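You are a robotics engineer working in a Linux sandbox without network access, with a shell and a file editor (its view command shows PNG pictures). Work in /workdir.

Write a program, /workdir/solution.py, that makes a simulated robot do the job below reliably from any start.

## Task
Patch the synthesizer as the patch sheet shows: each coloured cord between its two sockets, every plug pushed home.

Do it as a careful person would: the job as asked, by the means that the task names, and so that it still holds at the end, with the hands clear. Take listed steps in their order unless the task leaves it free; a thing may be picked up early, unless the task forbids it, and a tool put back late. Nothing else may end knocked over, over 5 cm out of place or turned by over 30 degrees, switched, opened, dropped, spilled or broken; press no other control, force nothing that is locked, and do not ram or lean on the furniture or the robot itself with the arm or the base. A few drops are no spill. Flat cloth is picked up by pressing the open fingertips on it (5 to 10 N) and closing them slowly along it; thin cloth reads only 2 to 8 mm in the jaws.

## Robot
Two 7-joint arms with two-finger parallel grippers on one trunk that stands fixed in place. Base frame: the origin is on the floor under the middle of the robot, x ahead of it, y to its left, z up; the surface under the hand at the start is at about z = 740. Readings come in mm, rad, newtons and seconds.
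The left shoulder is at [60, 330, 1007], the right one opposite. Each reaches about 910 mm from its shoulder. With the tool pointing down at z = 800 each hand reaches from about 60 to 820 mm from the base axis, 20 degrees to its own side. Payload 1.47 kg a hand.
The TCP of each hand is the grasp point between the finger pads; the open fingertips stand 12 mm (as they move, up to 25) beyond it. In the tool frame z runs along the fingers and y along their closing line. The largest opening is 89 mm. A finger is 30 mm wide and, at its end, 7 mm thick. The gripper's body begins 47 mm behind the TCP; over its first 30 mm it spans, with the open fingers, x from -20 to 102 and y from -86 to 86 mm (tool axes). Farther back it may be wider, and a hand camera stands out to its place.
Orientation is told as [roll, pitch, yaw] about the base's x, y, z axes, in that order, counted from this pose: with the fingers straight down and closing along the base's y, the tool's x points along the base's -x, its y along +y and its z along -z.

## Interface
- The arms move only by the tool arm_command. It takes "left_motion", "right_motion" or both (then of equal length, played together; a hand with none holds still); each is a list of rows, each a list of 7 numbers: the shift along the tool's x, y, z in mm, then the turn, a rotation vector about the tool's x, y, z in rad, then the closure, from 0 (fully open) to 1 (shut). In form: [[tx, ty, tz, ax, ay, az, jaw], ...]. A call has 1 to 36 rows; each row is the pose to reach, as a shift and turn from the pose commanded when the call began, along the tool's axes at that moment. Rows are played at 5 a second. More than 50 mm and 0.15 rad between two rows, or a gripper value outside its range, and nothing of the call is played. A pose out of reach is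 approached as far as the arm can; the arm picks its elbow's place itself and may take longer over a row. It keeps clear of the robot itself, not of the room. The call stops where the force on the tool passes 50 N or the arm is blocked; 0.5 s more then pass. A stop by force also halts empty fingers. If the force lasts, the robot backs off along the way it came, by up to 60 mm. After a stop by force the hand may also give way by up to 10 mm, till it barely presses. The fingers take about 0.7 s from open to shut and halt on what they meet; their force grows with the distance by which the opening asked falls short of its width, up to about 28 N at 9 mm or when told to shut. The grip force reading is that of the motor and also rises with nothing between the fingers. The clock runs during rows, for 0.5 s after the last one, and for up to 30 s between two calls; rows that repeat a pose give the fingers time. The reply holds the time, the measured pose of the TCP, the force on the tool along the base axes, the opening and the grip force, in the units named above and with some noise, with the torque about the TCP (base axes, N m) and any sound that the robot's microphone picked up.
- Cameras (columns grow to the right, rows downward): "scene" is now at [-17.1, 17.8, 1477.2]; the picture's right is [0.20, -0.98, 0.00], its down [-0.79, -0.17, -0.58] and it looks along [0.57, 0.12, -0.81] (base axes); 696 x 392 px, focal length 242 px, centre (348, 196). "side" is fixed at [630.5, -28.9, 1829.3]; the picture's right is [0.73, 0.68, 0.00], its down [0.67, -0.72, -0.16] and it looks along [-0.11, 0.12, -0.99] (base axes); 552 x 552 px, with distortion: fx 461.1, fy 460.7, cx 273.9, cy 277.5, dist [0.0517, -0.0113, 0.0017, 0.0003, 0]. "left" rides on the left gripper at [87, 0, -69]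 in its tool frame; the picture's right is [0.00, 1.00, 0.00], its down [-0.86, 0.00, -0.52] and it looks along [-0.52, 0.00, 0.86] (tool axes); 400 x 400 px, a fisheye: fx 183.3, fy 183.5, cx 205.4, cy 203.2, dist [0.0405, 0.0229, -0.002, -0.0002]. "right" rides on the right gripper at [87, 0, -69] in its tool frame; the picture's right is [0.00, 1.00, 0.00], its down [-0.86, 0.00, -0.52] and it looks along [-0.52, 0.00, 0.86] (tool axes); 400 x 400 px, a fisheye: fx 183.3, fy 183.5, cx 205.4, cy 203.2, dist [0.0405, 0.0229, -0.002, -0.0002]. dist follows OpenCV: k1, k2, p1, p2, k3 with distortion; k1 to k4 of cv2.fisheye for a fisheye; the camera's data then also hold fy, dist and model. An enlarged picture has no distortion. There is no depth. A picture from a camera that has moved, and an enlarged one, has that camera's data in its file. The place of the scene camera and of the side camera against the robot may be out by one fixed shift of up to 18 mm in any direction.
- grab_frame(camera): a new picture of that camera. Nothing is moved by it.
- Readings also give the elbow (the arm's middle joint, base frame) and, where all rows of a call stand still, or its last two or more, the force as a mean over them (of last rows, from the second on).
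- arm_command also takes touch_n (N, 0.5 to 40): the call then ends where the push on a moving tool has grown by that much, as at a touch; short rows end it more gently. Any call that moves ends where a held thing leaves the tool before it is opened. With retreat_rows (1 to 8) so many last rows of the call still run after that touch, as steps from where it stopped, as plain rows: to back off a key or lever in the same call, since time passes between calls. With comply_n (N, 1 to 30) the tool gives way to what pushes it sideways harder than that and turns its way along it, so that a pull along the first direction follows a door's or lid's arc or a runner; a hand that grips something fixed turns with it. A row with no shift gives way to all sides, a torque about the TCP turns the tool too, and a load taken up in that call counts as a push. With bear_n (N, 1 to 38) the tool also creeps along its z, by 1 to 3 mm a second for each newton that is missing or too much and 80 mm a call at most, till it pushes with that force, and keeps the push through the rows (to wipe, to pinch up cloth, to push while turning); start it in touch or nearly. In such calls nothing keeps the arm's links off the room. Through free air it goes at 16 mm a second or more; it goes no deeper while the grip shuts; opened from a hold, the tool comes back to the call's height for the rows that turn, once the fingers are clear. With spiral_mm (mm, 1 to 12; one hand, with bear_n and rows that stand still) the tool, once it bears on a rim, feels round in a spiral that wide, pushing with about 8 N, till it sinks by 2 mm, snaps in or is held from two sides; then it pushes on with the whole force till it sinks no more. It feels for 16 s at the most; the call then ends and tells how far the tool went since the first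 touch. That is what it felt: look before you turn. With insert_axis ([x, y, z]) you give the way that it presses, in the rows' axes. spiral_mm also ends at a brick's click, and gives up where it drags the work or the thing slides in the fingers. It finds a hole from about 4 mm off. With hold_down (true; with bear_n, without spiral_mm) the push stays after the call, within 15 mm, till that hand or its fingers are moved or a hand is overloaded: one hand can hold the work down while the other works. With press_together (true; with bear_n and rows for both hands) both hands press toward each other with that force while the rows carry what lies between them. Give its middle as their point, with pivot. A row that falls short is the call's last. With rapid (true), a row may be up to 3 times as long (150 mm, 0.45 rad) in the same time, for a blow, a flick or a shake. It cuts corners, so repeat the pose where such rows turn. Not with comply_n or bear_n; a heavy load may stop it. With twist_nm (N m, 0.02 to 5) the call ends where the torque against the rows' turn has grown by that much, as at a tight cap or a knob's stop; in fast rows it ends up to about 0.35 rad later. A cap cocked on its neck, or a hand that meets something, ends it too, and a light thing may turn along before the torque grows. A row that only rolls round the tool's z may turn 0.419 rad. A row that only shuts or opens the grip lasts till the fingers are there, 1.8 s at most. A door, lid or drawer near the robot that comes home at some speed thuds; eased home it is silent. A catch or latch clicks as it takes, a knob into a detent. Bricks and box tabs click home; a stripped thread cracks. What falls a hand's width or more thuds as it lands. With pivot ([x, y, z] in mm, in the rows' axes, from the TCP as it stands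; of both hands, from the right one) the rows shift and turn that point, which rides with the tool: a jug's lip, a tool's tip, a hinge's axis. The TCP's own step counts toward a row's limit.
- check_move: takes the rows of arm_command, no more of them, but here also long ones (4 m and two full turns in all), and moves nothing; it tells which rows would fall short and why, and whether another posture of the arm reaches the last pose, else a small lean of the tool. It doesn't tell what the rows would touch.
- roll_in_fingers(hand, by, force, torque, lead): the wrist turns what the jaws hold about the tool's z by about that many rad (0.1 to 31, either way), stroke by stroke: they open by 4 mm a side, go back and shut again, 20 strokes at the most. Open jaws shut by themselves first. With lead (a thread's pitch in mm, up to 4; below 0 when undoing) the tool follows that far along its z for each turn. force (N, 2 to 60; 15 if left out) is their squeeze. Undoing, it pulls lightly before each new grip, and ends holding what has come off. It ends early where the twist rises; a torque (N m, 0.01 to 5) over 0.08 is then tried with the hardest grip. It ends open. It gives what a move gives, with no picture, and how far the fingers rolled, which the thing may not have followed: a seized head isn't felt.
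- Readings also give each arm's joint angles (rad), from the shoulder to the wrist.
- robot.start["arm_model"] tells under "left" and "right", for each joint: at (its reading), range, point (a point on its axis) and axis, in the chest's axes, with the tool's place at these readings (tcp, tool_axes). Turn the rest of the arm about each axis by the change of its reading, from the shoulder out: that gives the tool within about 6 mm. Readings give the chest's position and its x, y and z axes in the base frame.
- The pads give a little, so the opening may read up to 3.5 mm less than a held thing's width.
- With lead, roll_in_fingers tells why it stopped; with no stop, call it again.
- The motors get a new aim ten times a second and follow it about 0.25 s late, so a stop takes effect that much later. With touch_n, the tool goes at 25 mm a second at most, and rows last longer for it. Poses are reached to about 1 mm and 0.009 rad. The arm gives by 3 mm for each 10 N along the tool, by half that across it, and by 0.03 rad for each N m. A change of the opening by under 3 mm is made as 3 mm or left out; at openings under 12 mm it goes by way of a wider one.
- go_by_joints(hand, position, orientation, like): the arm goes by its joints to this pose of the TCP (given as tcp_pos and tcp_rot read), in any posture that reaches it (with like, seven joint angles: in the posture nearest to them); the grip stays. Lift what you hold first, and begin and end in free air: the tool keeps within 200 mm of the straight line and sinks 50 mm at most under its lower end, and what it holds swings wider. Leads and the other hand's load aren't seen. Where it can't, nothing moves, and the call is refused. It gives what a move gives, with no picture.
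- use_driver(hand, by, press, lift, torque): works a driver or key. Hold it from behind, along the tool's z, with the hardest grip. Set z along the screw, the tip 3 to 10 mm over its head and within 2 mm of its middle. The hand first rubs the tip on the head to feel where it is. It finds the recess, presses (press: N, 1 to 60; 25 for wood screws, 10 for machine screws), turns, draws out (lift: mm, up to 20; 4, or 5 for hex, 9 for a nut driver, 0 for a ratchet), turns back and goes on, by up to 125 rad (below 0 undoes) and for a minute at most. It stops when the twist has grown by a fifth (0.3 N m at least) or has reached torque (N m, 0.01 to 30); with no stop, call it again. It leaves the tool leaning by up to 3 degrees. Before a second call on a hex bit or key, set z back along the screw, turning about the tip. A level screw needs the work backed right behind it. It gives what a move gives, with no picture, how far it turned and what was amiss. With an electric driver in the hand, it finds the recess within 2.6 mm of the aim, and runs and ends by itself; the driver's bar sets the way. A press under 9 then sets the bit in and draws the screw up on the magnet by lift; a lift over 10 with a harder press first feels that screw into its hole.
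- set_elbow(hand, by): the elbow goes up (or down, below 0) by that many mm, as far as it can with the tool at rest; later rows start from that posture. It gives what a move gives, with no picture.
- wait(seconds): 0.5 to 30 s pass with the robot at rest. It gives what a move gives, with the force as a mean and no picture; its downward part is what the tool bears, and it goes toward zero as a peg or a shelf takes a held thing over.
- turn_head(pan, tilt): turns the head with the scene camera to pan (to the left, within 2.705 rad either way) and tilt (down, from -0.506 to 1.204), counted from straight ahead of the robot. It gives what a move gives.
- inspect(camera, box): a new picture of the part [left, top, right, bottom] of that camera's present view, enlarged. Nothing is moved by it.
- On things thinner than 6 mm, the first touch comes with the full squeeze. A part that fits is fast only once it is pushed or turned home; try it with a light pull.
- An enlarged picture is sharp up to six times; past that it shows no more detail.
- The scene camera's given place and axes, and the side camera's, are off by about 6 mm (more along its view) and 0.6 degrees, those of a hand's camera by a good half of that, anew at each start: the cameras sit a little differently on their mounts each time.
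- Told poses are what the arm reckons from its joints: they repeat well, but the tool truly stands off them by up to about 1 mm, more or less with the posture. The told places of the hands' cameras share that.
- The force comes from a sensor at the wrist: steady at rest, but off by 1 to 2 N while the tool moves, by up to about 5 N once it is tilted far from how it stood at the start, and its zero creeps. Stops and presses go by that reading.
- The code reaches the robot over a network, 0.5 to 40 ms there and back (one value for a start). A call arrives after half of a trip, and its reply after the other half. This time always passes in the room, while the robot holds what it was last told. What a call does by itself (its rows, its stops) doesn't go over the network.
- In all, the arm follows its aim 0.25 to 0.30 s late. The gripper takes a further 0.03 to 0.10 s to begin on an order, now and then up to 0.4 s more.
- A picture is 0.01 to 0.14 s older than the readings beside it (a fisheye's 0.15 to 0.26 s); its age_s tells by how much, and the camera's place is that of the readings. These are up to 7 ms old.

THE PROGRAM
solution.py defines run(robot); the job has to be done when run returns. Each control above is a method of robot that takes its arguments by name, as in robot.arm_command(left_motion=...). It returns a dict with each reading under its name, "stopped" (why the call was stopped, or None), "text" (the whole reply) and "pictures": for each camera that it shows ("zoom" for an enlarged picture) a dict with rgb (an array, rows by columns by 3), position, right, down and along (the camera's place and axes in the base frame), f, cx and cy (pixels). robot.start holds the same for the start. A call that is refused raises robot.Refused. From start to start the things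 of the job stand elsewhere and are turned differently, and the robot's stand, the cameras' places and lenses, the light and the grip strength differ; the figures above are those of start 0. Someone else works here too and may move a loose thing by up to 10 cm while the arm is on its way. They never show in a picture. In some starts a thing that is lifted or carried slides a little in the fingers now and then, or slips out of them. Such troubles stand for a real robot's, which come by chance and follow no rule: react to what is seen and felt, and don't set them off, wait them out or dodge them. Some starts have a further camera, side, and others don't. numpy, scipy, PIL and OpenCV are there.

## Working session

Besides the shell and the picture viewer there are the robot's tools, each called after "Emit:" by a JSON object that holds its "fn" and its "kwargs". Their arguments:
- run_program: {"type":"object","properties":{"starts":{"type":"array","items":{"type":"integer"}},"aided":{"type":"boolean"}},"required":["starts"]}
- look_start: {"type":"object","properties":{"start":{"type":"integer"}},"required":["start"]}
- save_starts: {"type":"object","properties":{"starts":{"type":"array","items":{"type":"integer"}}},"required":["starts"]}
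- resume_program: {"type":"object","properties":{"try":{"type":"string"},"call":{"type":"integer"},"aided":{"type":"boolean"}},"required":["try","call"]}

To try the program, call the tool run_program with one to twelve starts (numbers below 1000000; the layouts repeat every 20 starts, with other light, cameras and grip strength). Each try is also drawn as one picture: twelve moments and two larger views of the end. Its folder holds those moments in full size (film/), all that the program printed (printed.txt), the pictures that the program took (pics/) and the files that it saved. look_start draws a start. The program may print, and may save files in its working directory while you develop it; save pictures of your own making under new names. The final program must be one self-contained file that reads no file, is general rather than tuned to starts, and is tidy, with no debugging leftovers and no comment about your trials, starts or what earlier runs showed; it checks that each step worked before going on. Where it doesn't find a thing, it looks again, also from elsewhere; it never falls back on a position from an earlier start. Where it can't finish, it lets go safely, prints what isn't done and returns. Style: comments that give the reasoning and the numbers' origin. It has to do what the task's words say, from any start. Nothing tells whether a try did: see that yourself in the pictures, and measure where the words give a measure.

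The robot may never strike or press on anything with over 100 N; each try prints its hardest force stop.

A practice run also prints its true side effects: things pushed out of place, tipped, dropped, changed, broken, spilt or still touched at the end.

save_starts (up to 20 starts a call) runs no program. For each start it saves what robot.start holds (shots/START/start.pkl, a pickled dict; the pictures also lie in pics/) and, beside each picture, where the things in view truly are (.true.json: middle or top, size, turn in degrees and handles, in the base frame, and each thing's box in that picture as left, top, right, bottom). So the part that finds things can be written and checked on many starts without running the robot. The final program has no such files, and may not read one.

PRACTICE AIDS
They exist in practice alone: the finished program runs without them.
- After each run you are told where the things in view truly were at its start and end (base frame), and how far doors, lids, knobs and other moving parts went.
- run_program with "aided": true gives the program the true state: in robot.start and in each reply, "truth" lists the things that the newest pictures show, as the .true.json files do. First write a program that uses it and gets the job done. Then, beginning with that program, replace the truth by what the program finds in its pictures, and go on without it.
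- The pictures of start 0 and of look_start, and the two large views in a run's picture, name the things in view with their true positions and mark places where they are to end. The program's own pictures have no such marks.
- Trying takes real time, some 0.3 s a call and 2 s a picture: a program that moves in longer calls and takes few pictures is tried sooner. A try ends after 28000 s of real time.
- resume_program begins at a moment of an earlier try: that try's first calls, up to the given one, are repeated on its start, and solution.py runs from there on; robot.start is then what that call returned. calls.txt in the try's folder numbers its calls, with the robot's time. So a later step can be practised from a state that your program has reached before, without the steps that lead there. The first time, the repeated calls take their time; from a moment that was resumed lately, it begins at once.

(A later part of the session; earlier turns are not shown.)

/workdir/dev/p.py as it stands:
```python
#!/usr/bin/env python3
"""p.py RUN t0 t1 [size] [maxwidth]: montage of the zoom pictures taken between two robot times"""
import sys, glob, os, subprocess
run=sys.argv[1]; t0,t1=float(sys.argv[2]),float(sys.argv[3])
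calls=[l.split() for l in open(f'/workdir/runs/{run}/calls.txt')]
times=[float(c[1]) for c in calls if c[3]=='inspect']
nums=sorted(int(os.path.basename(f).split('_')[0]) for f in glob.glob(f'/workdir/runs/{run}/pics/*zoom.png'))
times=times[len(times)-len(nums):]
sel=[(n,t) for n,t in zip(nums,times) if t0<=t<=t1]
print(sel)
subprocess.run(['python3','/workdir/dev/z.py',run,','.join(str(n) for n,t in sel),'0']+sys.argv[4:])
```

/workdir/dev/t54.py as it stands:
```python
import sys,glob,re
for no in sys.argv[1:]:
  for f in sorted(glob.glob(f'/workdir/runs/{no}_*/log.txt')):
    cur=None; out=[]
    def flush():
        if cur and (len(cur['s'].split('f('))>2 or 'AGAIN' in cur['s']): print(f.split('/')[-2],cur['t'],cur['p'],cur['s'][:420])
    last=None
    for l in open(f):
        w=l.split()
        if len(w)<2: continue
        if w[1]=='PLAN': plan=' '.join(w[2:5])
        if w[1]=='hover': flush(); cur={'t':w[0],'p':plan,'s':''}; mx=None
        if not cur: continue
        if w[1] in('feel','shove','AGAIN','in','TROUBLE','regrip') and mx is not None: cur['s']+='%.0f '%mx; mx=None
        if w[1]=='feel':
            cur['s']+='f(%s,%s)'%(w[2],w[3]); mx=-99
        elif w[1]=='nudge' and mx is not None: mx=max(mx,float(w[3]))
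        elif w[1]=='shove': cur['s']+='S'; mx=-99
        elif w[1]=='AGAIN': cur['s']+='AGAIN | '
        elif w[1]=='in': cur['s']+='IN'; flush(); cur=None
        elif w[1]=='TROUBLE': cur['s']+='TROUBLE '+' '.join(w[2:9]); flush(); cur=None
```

```bash
cd /workdir; grep -E "scan|PLAN|examine|plan |panel|sheet|TROUBLE" runs/059_start114/log.txt | cut -c1-260 | head -32; ls runs/059_start114/pics/*.png | tail -22; cat dev/t22.py; cat dev/pp.py
```

```text
  32.7 panel [596.7  16.8 790. ] -0.13 [0.04 0.2  0.22 0.19 0.23 0.05] {'scene': [-1.317, -5.285, 5.869, 0.0, 0.002, 0.0], 'left': [4.241, -1.291, -0.347, -0.007, -0.005, 0.006], 'right': [1.079, -4.612, -3.278, -0.006, -0.007, 0.011]}
  32.7 sheet [866.7  31.8 740. ] 0.0 260 0 330 {'white': [(0, 0), (0, 1)], 'red': [(0, 2), (1, 1)], 'orange': [(1, 4), (1, 5)], 'yellow': [(0, 4), (2, 1)], 'green': [(0, 5), (2, 3)], 'blue': [(0, 3), (2, 2)], 'purple': [(1, 0), (1, 3)]}
  32.7 scan w(739,-190,174|0.98) w(736,-230,175|0.97) b(589,252,-169|0.87) r(652,331,-178|0.86) r(653,292,-180|0.86) p(747,300,179|0.82) y(665,-395,-152|0.82) b(596,213,-170|0.81) p(746,259,179|0.81) y(646,-360,-149|0.80) g(728,447,-170|0.80) o(594,-286,-148|0
  32.7 PLAN white (0, 0) right c15.1 f1
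  47.8 examine [ 736.93 -228.24  746.18] [-1.    0.09 -0.02] 0.96 moved [ 1.01  1.64 -0.82] None
  47.8 plan (0, 0) c10.4 [ 0. -0. -1.] [ 380.  -75. 1020.] -120.0 2.69 0.0 -100.0 30.0 tw 0.0
 191.8 scan w(532,286,146|1.00)
 191.8 PLAN white (0, 1) left c16.1 f1
 198.4 examine [528.15 284.93 746.91] [-0.78  0.61 -0.13] 0.98 moved [-4.22 -0.6  -0.09] None
 198.4 plan (0, 1) c12.6 [ 0. -0. -1.] [583.81 238.69 900.  ] 85.62 3.59 -0.15 -180.0 60.0 tw -101.8
 298.4 scan o(555,-261,-128|0.91) o(576,-294,-132|0.88) b(589,252,-168|0.87) r(652,331,-179|0.87) y(646,-360,-150|0.86) r(653,292,-180|0.86) g(728,447,-170|0.82) p(747,301,178|0.80) p(745,259,180|0.79) g(721,486,-170|0.79) y(665,-395,-152|0.78) b(595,213,-170|
 298.4 PLAN orange (1, 4) right c32.6 f1
 307.9 examine [ 557.06 -260.73  748.26] [-0.63 -0.78  0.03] 0.97 moved [2.46 0.59 1.26] None
 307.9 plan (1, 5) c6.4 [ 0.06  0.08 -1.  ] [ 380.  -75. 1020.] -120.0 2.69 0.0 40.0 30.0 tw 0.0
 436.1 scan o(416,-121,164|0.72)
 436.1 PLAN orange (1, 4) left c31.7 f1
 443.3 examine [ 415.52 -122.27  747.88] [-0.95  0.31 -0.  ] 0.99 moved [-0.19 -1.22  0.88] None
 443.3 plan (1, 4) c6.5 [-0.1   0.03 -1.  ] [459.47 -52.54 900.  ] 160.0 0.45 0.15 40.0 120.0 tw -0.38
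 525.8 scan b(589,252,-168|0.87) r(652,331,-179|0.86) r(653,292,-180|0.86) y(665,-395,-151|0.84) g(728,447,-169|0.82) p(747,301,178|0.81) p(745,259,179|0.80) g(721,486,-170|0.78) y(646,-360,-150|0.77) b(595,213,-169|0.71)
 525.8 PLAN red (1, 1) left c34.5 f1
 537.1 examine [649.71 331.86 747.9 ] [-1.   -0.02  0.03] 1.0 moved [-2.13  0.49  0.9 ] None
 537.1 plan (1, 1) c8.2 [-0.1 -0.  -1. ] [ 380.  -75. 1020.] 180.0 -0.45 0.0 60.0 30.0 tw 0.0
 672.0 scan r(385,40,176|0.80)
 672.0 PLAN red (0, 2) right c34.2 f1
 680.4 examine [383.1   38.88 749.04] [-0.99  0.08 -0.1 ] 0.99 moved [-2.26 -0.94  2.04] None
 680.4 plan (0, 2) c5.1 [ 0. -0. -1.] [446.31  27.38 900.  ] -125.62 2.69 0.15 -100.0 120.0 tw -86.47
 771.7 scan b(589,247,-167|0.87) p(715,268,-112|0.84) p(662,292,-122|0.82) g(728,447,-171|0.81) g(721,486,-170|0.79) y(665,-395,-151|0.78) y(646,-361,-150|0.78) b(595,213,-169|0.73)
 771.7 PLAN purple (1, 3) left c45.9 f1
 782.0 examine [660.31 292.23 746.52] [-0.51 -0.86  0.03] 0.96 moved [-1.86  0.02 -0.48] None
 782.0 plan (1, 3) c18.1 [ 0.  0. -1.] [ 380. -220. 1020.] 180.0 0.45 -0.15 40.0 30.0 tw 0.0
 952.5 scan p(386,-47,167|0.86)
 952.5 PLAN purple (1, 0) left c42.4 f1
runs/059_start114/pics/938_zoom.png
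runs/059_start114/pics/939_zoom.png
runs/059_start114/pics/942_zoom.png
runs/059_start114/pics/945_zoom.png
runs/059_start114/pics/948_zoom.png
runs/059_start114/pics/951_zoom.png
runs/059_start114/pics/955_zoom.png
runs/059_start114/pics/958_zoom.png
runs/059_start114/pics/961_zoom.png
runs/059_start114/pics/964_zoom.png
runs/059_start114/pics/965_zoom.png
runs/059_start114/pics/968_zoom.png
runs/059_start114/pics/969_zoom.png
runs/059_start114/pics/970_zoom.png
runs/059_start114/pics/971_zoom.png
runs/059_start114/pics/972_zoom.png
runs/059_start114/pics/973_zoom.png
runs/059_start114/pics/977_zoom.png
runs/059_start114/pics/979_zoom.png
runs/059_start114/pics/980_zoom.png
runs/059_start114/pics/983_zoom.png
runs/059_start114/pics/984_zoom.png
import sys,glob,re,time,numpy as np
G={'__name__':'sol'}; exec(open('/workdir/dev/lib.py').read()+open('/workdir/dev/dbg.py').read(),G); globals().update({k:v for k,v in G.items() if not k.startswith('__')})
G['log']=lambda *a:None
def load(run,n): return G['_Unpickler'](open(f'/workdir/runs/{run}/state_{n}.pkl','rb')).load()
if __name__=='__main__':
  for run,n,c,xy,az in (('030_start26',570,'green',(565,-423),-123),('030_start29',None,'green',(547,-370),-132)):
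    if n is None:
        n=[int(l.split()[-1]) for l in open(f'/workdir/runs/{run}/log.txt') if '---- call' in l and float(l.split()[0])<1015][-1]
    p=load(run,n); R=p.room; P=p.planner
    fast=p.fast_socket(c); so=p.open_sockets(c)[0]; anchor=R.anchor(fast); way=azimuth(R.panel.socket(*fast)-R.panel.socket(*so))
    print(run,'anchor',anchor.round(),'socket',R.panel.socket(*so).round(),'reach L',P.reach('left',R.panel.socket(*so)).round(),'way',np.degrees(way).round())
    def best(q):
        out=[]
        for hand in HANDS:
            if P.reach(hand,q.at(PINCH))<800:
                for pick in P.picks(hand,q,True):
                    pl=P.transfer(pick,q,so,anchor,way)
                    out.append('%s%+d pick %.0f -> %s'%(hand[0],pick.facing,pick.cost,pl and '%.0f tw%.0f m%s'%(pl.cost,np.degrees(pl.twist),pl.meeting.place.round())))
        return out
    print(best(Plug(c,np.array([*xy,747.]),heading(np.radians(az)),1)))
    for a in range(-100,-200,-15):
        w=np.radians(a); q=Plug(c,anchor*[1,1,0]+200*heading(w)+747*UP,heading(w),1)
        print(a,q.middle.round(),R.panel.outside(q.middle).round(),best(q))
    print('landing',np.degrees(P.landing(fast,so,c)[0])-360,P.landing(fast,so,c)[1])
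#!/usr/bin/env python3
"""pp.py size maxwidth RUN:t0:t1 ...: stacked montages"""
import sys, subprocess, cv2, numpy as np
ims=[]
for a in sys.argv[3:]:
    r,t0,t1=a.split(':'); subprocess.run(['python3','/workdir/dev/p.py',r,t0,t1,sys.argv[1],sys.argv[2]]); ims.append(cv2.imread('/workdir/dev/a.png'))
w=max(i.shape[1] for i in ims)
cv2.imwrite('/workdir/dev/a.png',np.vstack([np.pad(i,((0,0),(0,w-i.shape[1]),(0,0))) for i in ims]))
```

```bash
cd /workdir; python3 dev/t54.py 059 2>&1 | cut -c1-200 | head -120
```

```text
059_start100 1581.8 yellow (0, 4) f(0,0)27 S29 AGAIN | f(0,0)28 S29 AGAIN | f(0,0)29 S31 IN
059_start101 1259.2 green (2, 3) f(0,0)1 f(-3.5,0)21 S30 IN
059_start101 1519.4 yellow (2, 1) f(0,0)28 S25 AGAIN | f(0,0)-11 f(-3.5,0)-11 f(3.5,0)-11 f(0,3)-11 f(0,-3)-11 f(7,0)-10 f(-7,0)-10 f(10.5,0)-9 f(-10.5,0)-8 AGAIN | f(0,0)37 S-99 TROUBLE the yellow pl
059_start101 2078.3 yellow (0, 4) f(0,0)26 S27 AGAIN | f(0,0)-0 f(-3.5,0)-0 f(3.5,0)26 S27 AGAIN | f(0,0)29 IN
059_start103 1044.1 blue (2, 2) f(0,0)28 S29 AGAIN | f(0,0)32 IN
059_start106 1011.0 blue (2, 2) f(0,0)28 S27 AGAIN | f(0,0)30 IN
059_start106 1578.5 yellow (2, 1) f(0,0)28 S28 AGAIN | f(0,0)1 f(-3.5,0)1 f(3.5,0)29 S28 AGAIN | f(0,0)31 IN
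059_start111 1156.3 blue (2, 2) f(0,0)28 S28 AGAIN | f(0,0)27 S29 AGAIN | f(0,0)2 f(-3.5,0)2 f(3.5,0)32 IN
059_start111 2022.5 yellow (0, 4) f(0,0)5 f(-3.5,0)31 IN
059_start125 1939.5 yellow (0, 4) f(0,0)-1 f(-3.5,0)29 IN
059_start129 1104.4 blue (2, 2) f(0,0)27 S28 AGAIN | f(0,0)27 S28 AGAIN | f(0,0)1 f(-3.5,0)1 f(3.5,0)18 S28 AGAIN | f(0,0)28 S28 AGAIN | f(0,0)1 f(-3.5,0)1 f(3.5,0)28 S28 AGAIN | f(0,0)1 f(-3.5,0)27 S
059_start129 2807.4 yellow (0, 4) f(0,0)20 S27 AGAIN | f(0,0)20 S31 IN
```

```bash
cd /workdir; python3 dev/pp.py 420 1700 059_start114:1563:1586; cp dev/a.png dev/a1.png; python3 dev/pp.py 420 1700 059_start114:771:812; cp dev/a.png dev/a2.png
```

```text
[(885, 1563.5), (886, 1564.2), (887, 1564.3), (888, 1564.5), (889, 1564.6), (890, 1564.7), (893, 1573.5), (895, 1575.7), (896, 1576.0), (899, 1585.0), (900, 1585.8), (901, 1585.9), (902, 1586.0)]
[(467, 771.7), (468, 772.4), (469, 772.6), (470, 772.9), (471, 773.1), (472, 773.6), (475, 780.6), (477, 782.0), (489, 804.4)]
```

View /workdir/dev/a1.png

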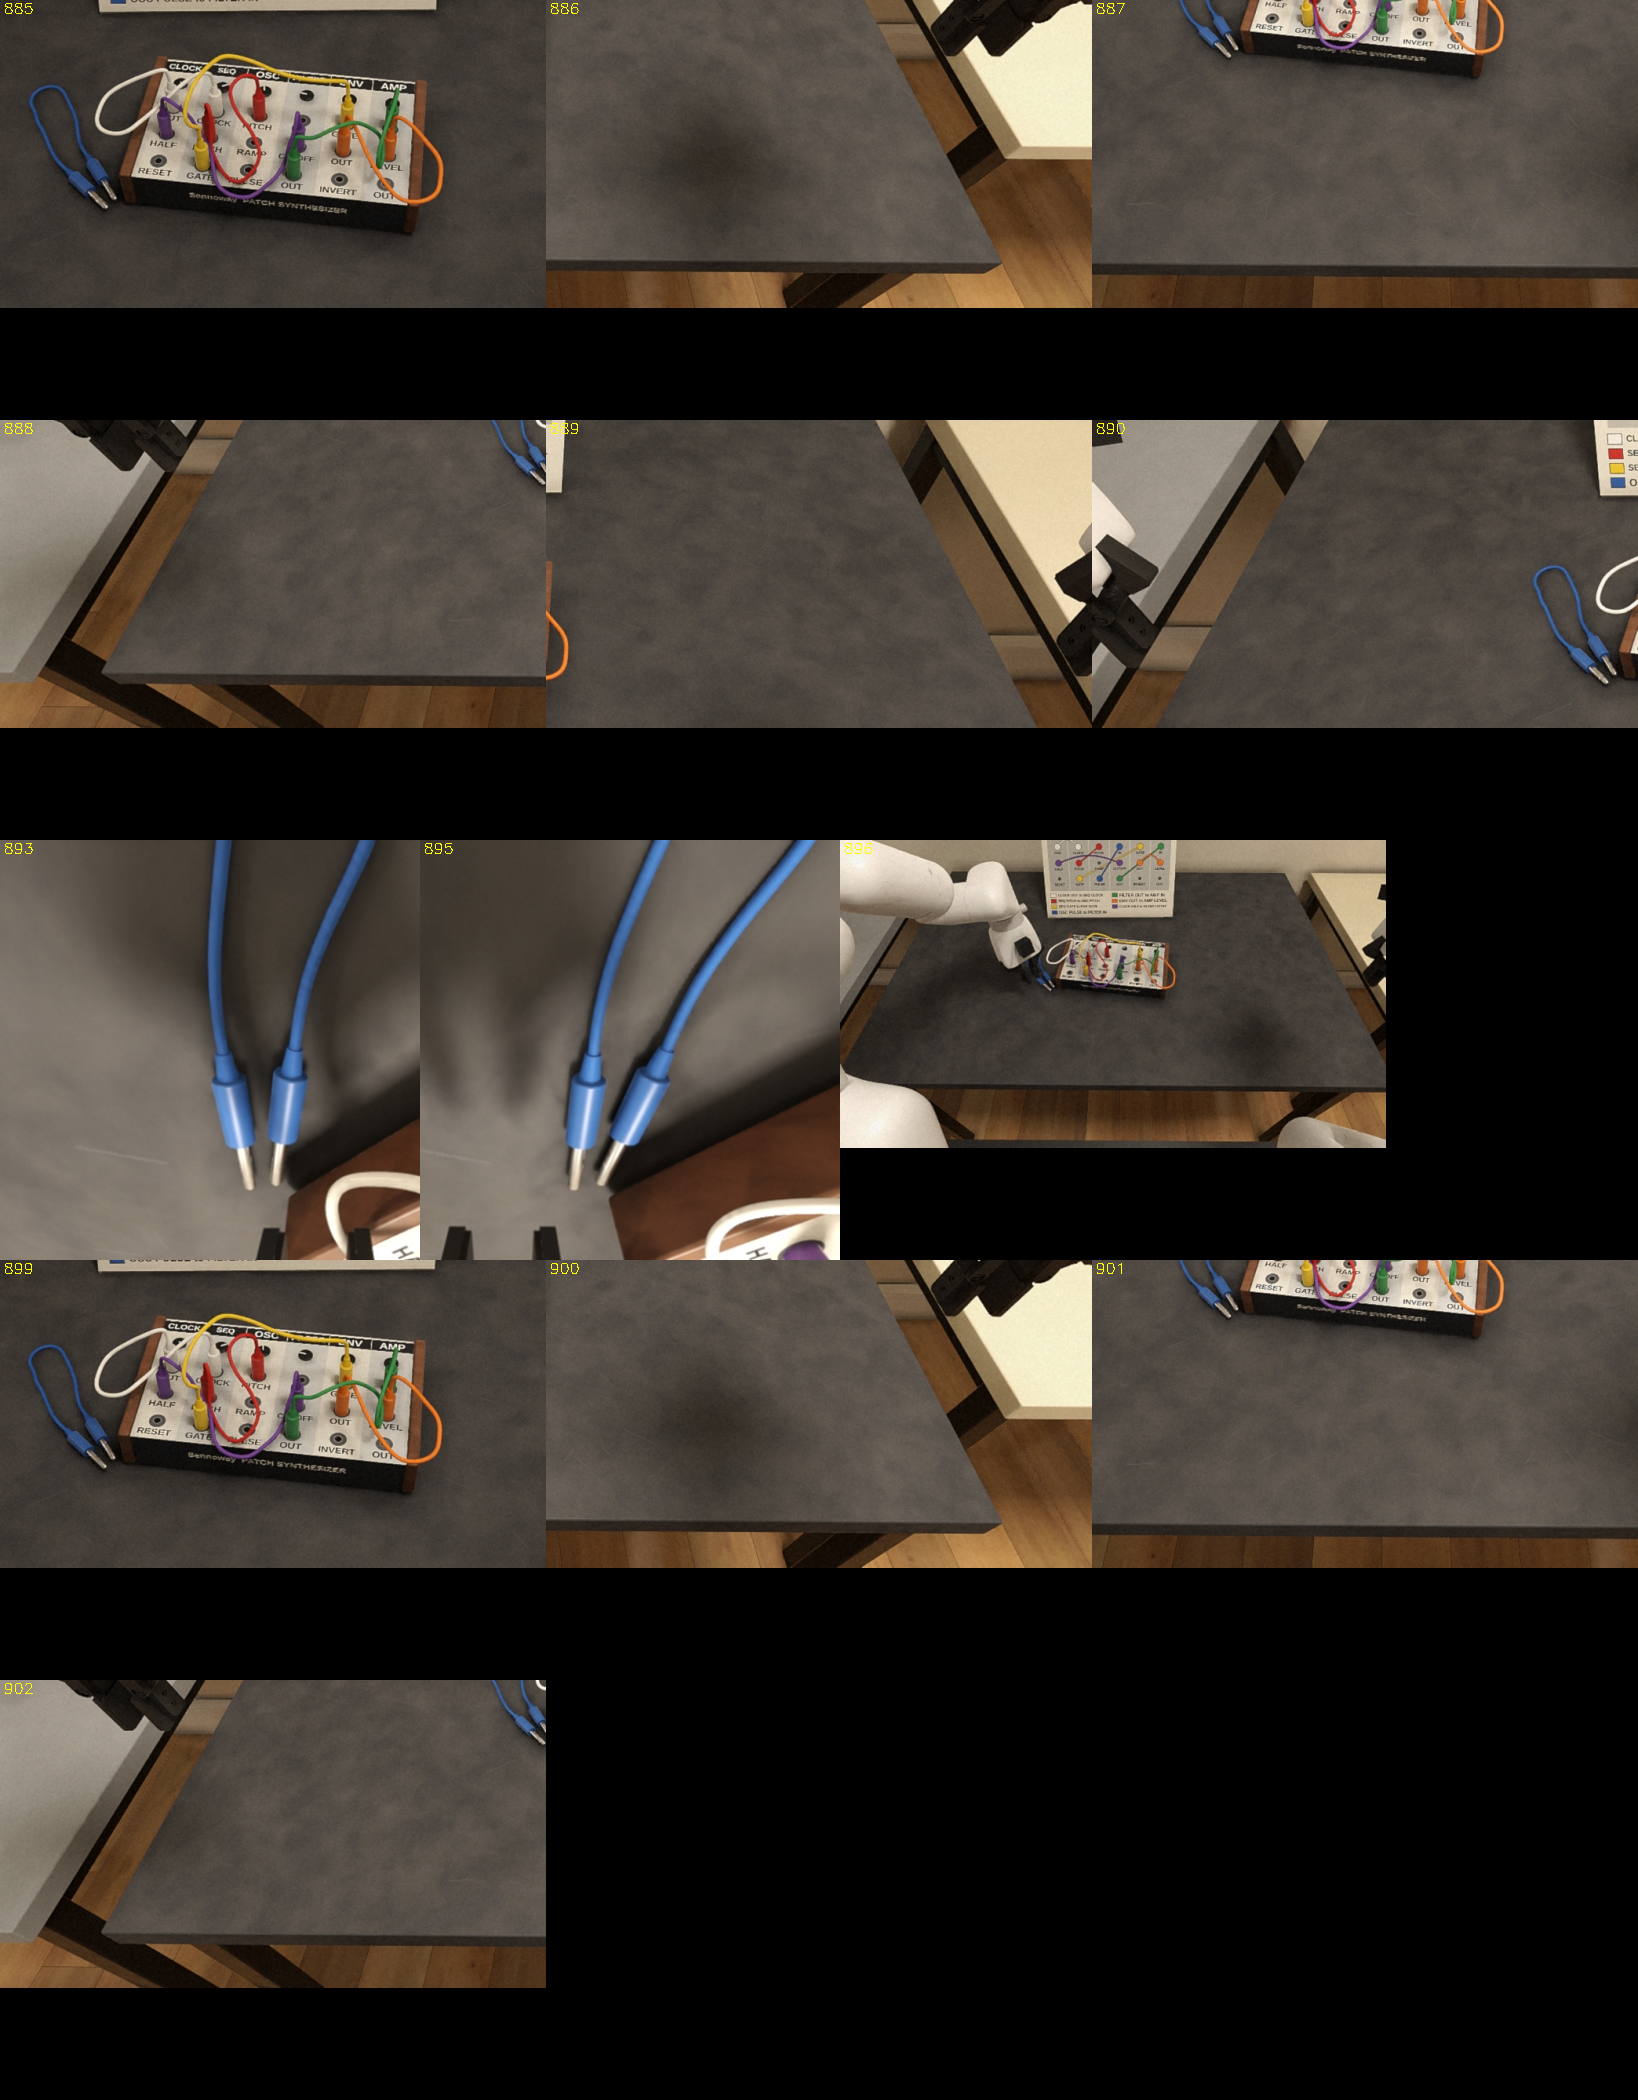

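```bash
cd /workdir; python3 dev/pp.py 400 1600 059_start114:770:771.9 059_start114:780:890 059_start114:952:952.6 ; sed -n '/ 782.0 plan/,/ 952.5 ----/p' runs/059_start114/log.txt | grep -v nudge | cut -c1-200; cat src/30_plugs.py; grep -n "def level_grid" -A8 src/*.py
```

```text
[(467, 771.7)]
[(475, 780.6), (477, 782.0), (489, 804.4), (499, 854.7), (509, 887.2), (510, 887.9), (512, 889.5)]
[(559, 952.5)]
 782.0 plan (1, 3) c18.1 [ 0.  0. -1.] [ 380. -220. 1020.] 180.0 0.45 -0.15 40.0 30.0 tw 0.0
 790.4 down stopped in row 7  [ 0.36 -0.    4.1 ] [ 0.  -0.8  1.9]
 793.3 down stopped in row 7  [ 0.47 -0.83  4.5 ] [-0.1 -0.6  2. ]
 796.3 down stopped in row 7  [ 0.55 -0.18  4.5 ] [-0.3 -0.7  1.6]
 800.2 rake [ 0.33 -0.1   0.4 ]
 807.6 down stopped in row 7  [0.46 0.4  0.4 ] [ 0.1 -0.6  1.5]
 808.5 pinch 6.0 [ 0.1 -0.8  0.9]
 849.3 offered 6.0 [ 0.3 -2.8  1.4] [ 1.16  0.35 -0.24  2.37 -0.31 -0.95  0.77]
 854.6 offer seen [-0.03 -0.07 -0.22] [-0.   -0.01  1.  ] 0.87 None
 857.8 grip 13.2 [0.7 0.6 0.1] [-0.3 -3.5  1.4]
 887.2 hover 13.2 [-0.1  0.3  0.3] [ 0.36  0.77  0.32  1.17 -0.24  1.38 -0.03]
 887.2 track 0.65 0.0
 889.4 ring [-0.   -0.03  0.  ]
 890.9 aligned [-0.2  0.1  0.3] None
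 893.4 feel 0 0 None 9.18 [1.1 0.4 1.3]
 916.4 shove 7.6 20.18 19.8 [0.2 0.1 1. ]
 923.1    note ['heard: snap']
 923.1 stop right None [594.3  -4.9 845. ] [ 0.18  0.51 -5.8 ] [0.  0.2 1. ]  row 3 (right hand): the force on the tool passed its limit at 50 N (t
 933.4 pull 8.1 0.39 -4.4
 941.7 in 29.94 [2.2 2.1 1.8] None
 952.5 ---- call 506
# ---------------------------------------------------------------------------------------------------- plugs

# Hue in degrees after white balance, and how far it may stray: about half the way to the next colour.
HUES = {"red": (3, 14), "orange": (30, 13), "yellow": (56, 16), "green": (132, 40), "blue": (215, 28),
        "purple": (271, 28)}
COLOURS = ("white", *HUES)


def balanced(view):
    """The picture without its colour cast: table, panel and sheet are grey, and fill most of it."""
    pixels = view.rgb[::4, ::4].reshape(-1, 3)
    top = pixels.max(1)
    grey = pixels[(pixels.min(1) > 0.68 * top) & (top > 40) & (top < 245)]
    cast = np.median(grey / grey.mean(1, keepdims=True), axis=0) if len(grey) > 100 else np.ones(3)
    rgb = (view.rgb / cast).astype(np.float32)
    return np.where(view.rgb > 250, rgb.max(2, keepdims=True), rgb)  # a channel that is cut off stays the top one


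def colour_map(view, colour):
    """How much each pixel shows a cord of that colour, from 0 to 1."""
    if colour not in view.maps:
        hue, saturation, value = cv2.split(cv2.cvtColor(balanced(view), cv2.COLOR_RGB2HSV))
        if colour == "white":  # twice as bright as the table, which is the picture's middle grey
            middle = value[(value > 35) & (value < 170)]
            table = np.median(middle) if middle.size else 100.0
            share = np.clip((value / table - 1.3) / 0.5, 0, 1) * np.clip((0.3 - saturation) / 0.1, 0, 1)
        else:  # cords have a saturation of 0.45 to 0.75
            stray = np.abs((hue - HUES[colour][0] + 180) % 360 - 180) / HUES[colour][1]
            share = np.clip((saturation * value / (value + 25) - 0.14) / 0.2, 0, 1) * np.clip(3.5 - 3 * stray, 0, 1)
        view.maps[colour] = share.astype(np.float32)
    return view.maps[colour]


class Plug:
    """A plug as seen: its middle, the way its tip points, and how well its outline fitted (1 at best)."""

    def __init__(self, colour, middle, axis, score=0.0):
        self.colour, self.middle, self.axis, self.score = colour, np.asarray(middle, float), unit(axis), score

    def at(self, along):
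        return self.middle + np.multiply.outer(along, self.axis)


def outline_score(view, share, colour, middles, directions, slack):
    """For many poses at once: the colour slack mm inside the body's outline minus that slack mm outside it."""
    sight = unit(middles - view.place)
    cosine = np.sum(sight * directions, 1, keepdims=True)
    side = unit(np.cross(directions, sight) + 1e-9)
    bulge = np.cross(side, directions) * -np.sign(cosine)  # where the front rim sticks out farthest in the picture
    lengthwise = slack / np.sqrt(np.maximum(1 - cosine ** 2, 0.2))
    inner, outer = [], []
    for along, sign in itertools.product(np.linspace(BODY_BACK + 3, BODY_FRONT - 3, 5), (1, -1)):
        inner.append(along * directions + sign * (BODY_R - slack) * side)
        outer.append(along * directions + sign * (BODY_R + slack) * side)
    # The strain relief hides the middle of the back rim; on the front one a bright pin would pass for white.
    front = (0.75, 0.85) if colour == "white" else (0.2, 0.5, 0.8)
    for end, way, places in ((BODY_FRONT, 1, front), (BODY_BACK, -1, (0.8,))):
        for aside, sign in itertools.product(places, (1, -1)):
            rim = end * directions + BODY_R * (sign * aside * side + way * np.sqrt(1 - aside ** 2) * bulge)
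            inner.append(rim - way * lengthwise * directions)
            outer.append(rim + way * lengthwise * directions)
    step = view.sample(share, middles + np.array(inner)) - view.sample(share, middles + np.array(outer))
    return step.mean(0)


def fit_plug(views, plug, shifts, tilts, rounds=(3.0, 3.0, 2.2, 2.2, 1.5, 1.5, 1.2, 1.0, 1.0, 1.0)):
    """The pose near plug whose outline fits the views best. shifts and tilts are the ways, each as long as its
    uncertainty, in which its middle and its axis are free. A cloud of poses is narrowed down round by round."""
    free = len(shifts) + len(tilts)
    random = np.random.default_rng(0)
    mean, spread = np.zeros(free), np.eye(free)
    body = plug.at((BODY_BACK + BODY_FRONT) / 2)

    def poses(cloud):
        directions = unit(plug.axis + cloud[:, len(shifts):] @ np.array(tilts))
        return body + cloud[:, :len(shifts)] @ np.array(shifts) - (BODY_BACK + BODY_FRONT) / 2 * directions, directions

    def scores(cloud, slack, soft):
        return np.mean([outline_score(v, blur(colour_map(v, plug.colour), soft / v.pixel_size(body)), plug.colour,
                                      *poses(cloud), slack) for v in views], 0)

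    for slack in rounds:
        cloud = random.multivariate_normal(mean, spread, 300 * free)
        best = cloud[np.argsort(scores(cloud, slack, 0.7 * slack))[-15 * free:]]
        mean, spread = best.mean(0), 2 * np.cov(best.T) + 1e-6 * np.eye(free)
    middle, axis = poses(mean[None])
    return Plug(plug.colour, middle[0], axis[0], float(scores(mean[None], 1.8, 0.3)[0]))


def cord_side(view, plug):
    """From -1 to 1: how surely the cord leaves the plug at the end that is taken for its back. The strain relief has
    the cord's colour and the pin has not; a pin may mirror something white, but nothing goes on from it."""
    along, aside = np.mgrid[-70:71, -40:41]
    side = unit(np.cross(plug.axis, plug.middle - view.place))
    share = view.sample(colour_map(view, plug.colour),
                        plug.at(along + (BODY_BACK + BODY_FRONT) / 2) + aside[..., None] * side)
    parts = ndimage.label((share > 0.4) & ((np.abs(along) > 17) | (np.abs(aside) > 10)))[0]

    def cord_at(out):
        stub = (np.abs(out - 21) < 4) & (np.abs(aside) < 3)
        joined = np.isin(parts, parts[stub & (parts > 0)]) & ((out > 50) | (np.abs(aside) > 6))
        return (share[stub].mean() + min(joined.sum() / 80, 1)) / 2

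    return float(cord_at(-along) - cord_at(along))


def plugs_in(view, colour, grid, allowed):
    """The plugs that lie level at the allowed points of a 1 mm grid, the clearest first."""
    share = colour_map(view, colour)
    # A cord alone fills half of a 12 mm disc, a plug all of it; what also fills a wide ring is something bigger.
    thick, around = (cv2.filter2D(view.sample(share, grid), -1, annulus(*radii)) for radii in ((-1, 6), (10, 16)))
    thick *= allowed & (around < 0.55)
    soft = blur(share, 1.5 / view.pixel_size(grid[0, 0]))
    found = []
    while thick.max() > 0.72 and len(found) < 12:
        peak = grid[np.unravel_index(thick.argmax(), thick.shape)]
        near = np.linalg.norm(grid - peak, axis=2)
        spots = grid[(near < 14) & (thick > thick.max() - 0.12)][::3]
        ways = np.array([heading(a) for a in np.arange(36) * np.pi / 18])
        directions = np.tile(ways, (len(spots), 1))
        middles = np.repeat(spots, len(ways), 0) - (BODY_BACK + BODY_FRONT) / 2 * directions
        best = outline_score(view, soft, colour, middles, directions, 2.5).argmax()
        plug = Plug(colour, middles[best], directions[best])
        if cord_side(view, plug) < 0:
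            plug = Plug(colour, plug.at(BODY_BACK + BODY_FRONT), -plug.axis)
        plug = fit_plug([view], plug, 2 * np.eye(3)[:2], [0.1 * np.cross(UP, plug.axis)], (2.2, 1.5, 1.5, 1.2, 1.2))
        thick[(near < 6) | (distance_to_segment(grid, *plug.at([BODY_BACK - 5, BODY_FRONT])) < 10)] = 0
        found.append(plug)
    return sorted((p for p in found if p.score > 0.5 and cord_side(view, p) > 0.15), key=lambda p: -p.score)


def vacant(view, colour, socket):
    """Whether a socket has lost its plug. Crossing cords hide 0.7 of a plug at the most. A white plug cannot be told
    from the panel, but it hides the socket's ring."""
    if colour == "white":
        return ring_centre(view, socket) is not None
    side = unit(np.cross(UP, socket - view.place))
    body = socket + np.outer(np.arange(4, 26, 3), UP)[:, None] + np.outer([-4, 0, 4], side)
    return view.sample(colour_map(view, colour), body).mean() < 0.15


src/10_view.py:47:def level_grid(middle, half_x, half_y, step=1.0, yaw=0.0):
src/10_view.py-48-    """Points of a level patch; its rows run along the heading yaw and its columns to the left of that."""
src/10_view.py-49-    x, y = np.meshgrid(np.arange(-half_x, half_x + step / 2, step), np.arange(-half_y, half_y + step / 2, step),
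src/10_view.py-50-                       indexing="ij")
src/10_view.py-51-    return middle + x[..., None] * heading(yaw) + y[..., None] * heading(yaw + np.pi / 2)
src/10_view.py-52-
src/10_view.py-53-
src/10_view.py-54-def corners(middle, half_x, half_y):
src/10_view.py-55-    return middle + np.column_stack(choices((-half_x, half_x), (-half_y, half_y), (0,)))
```

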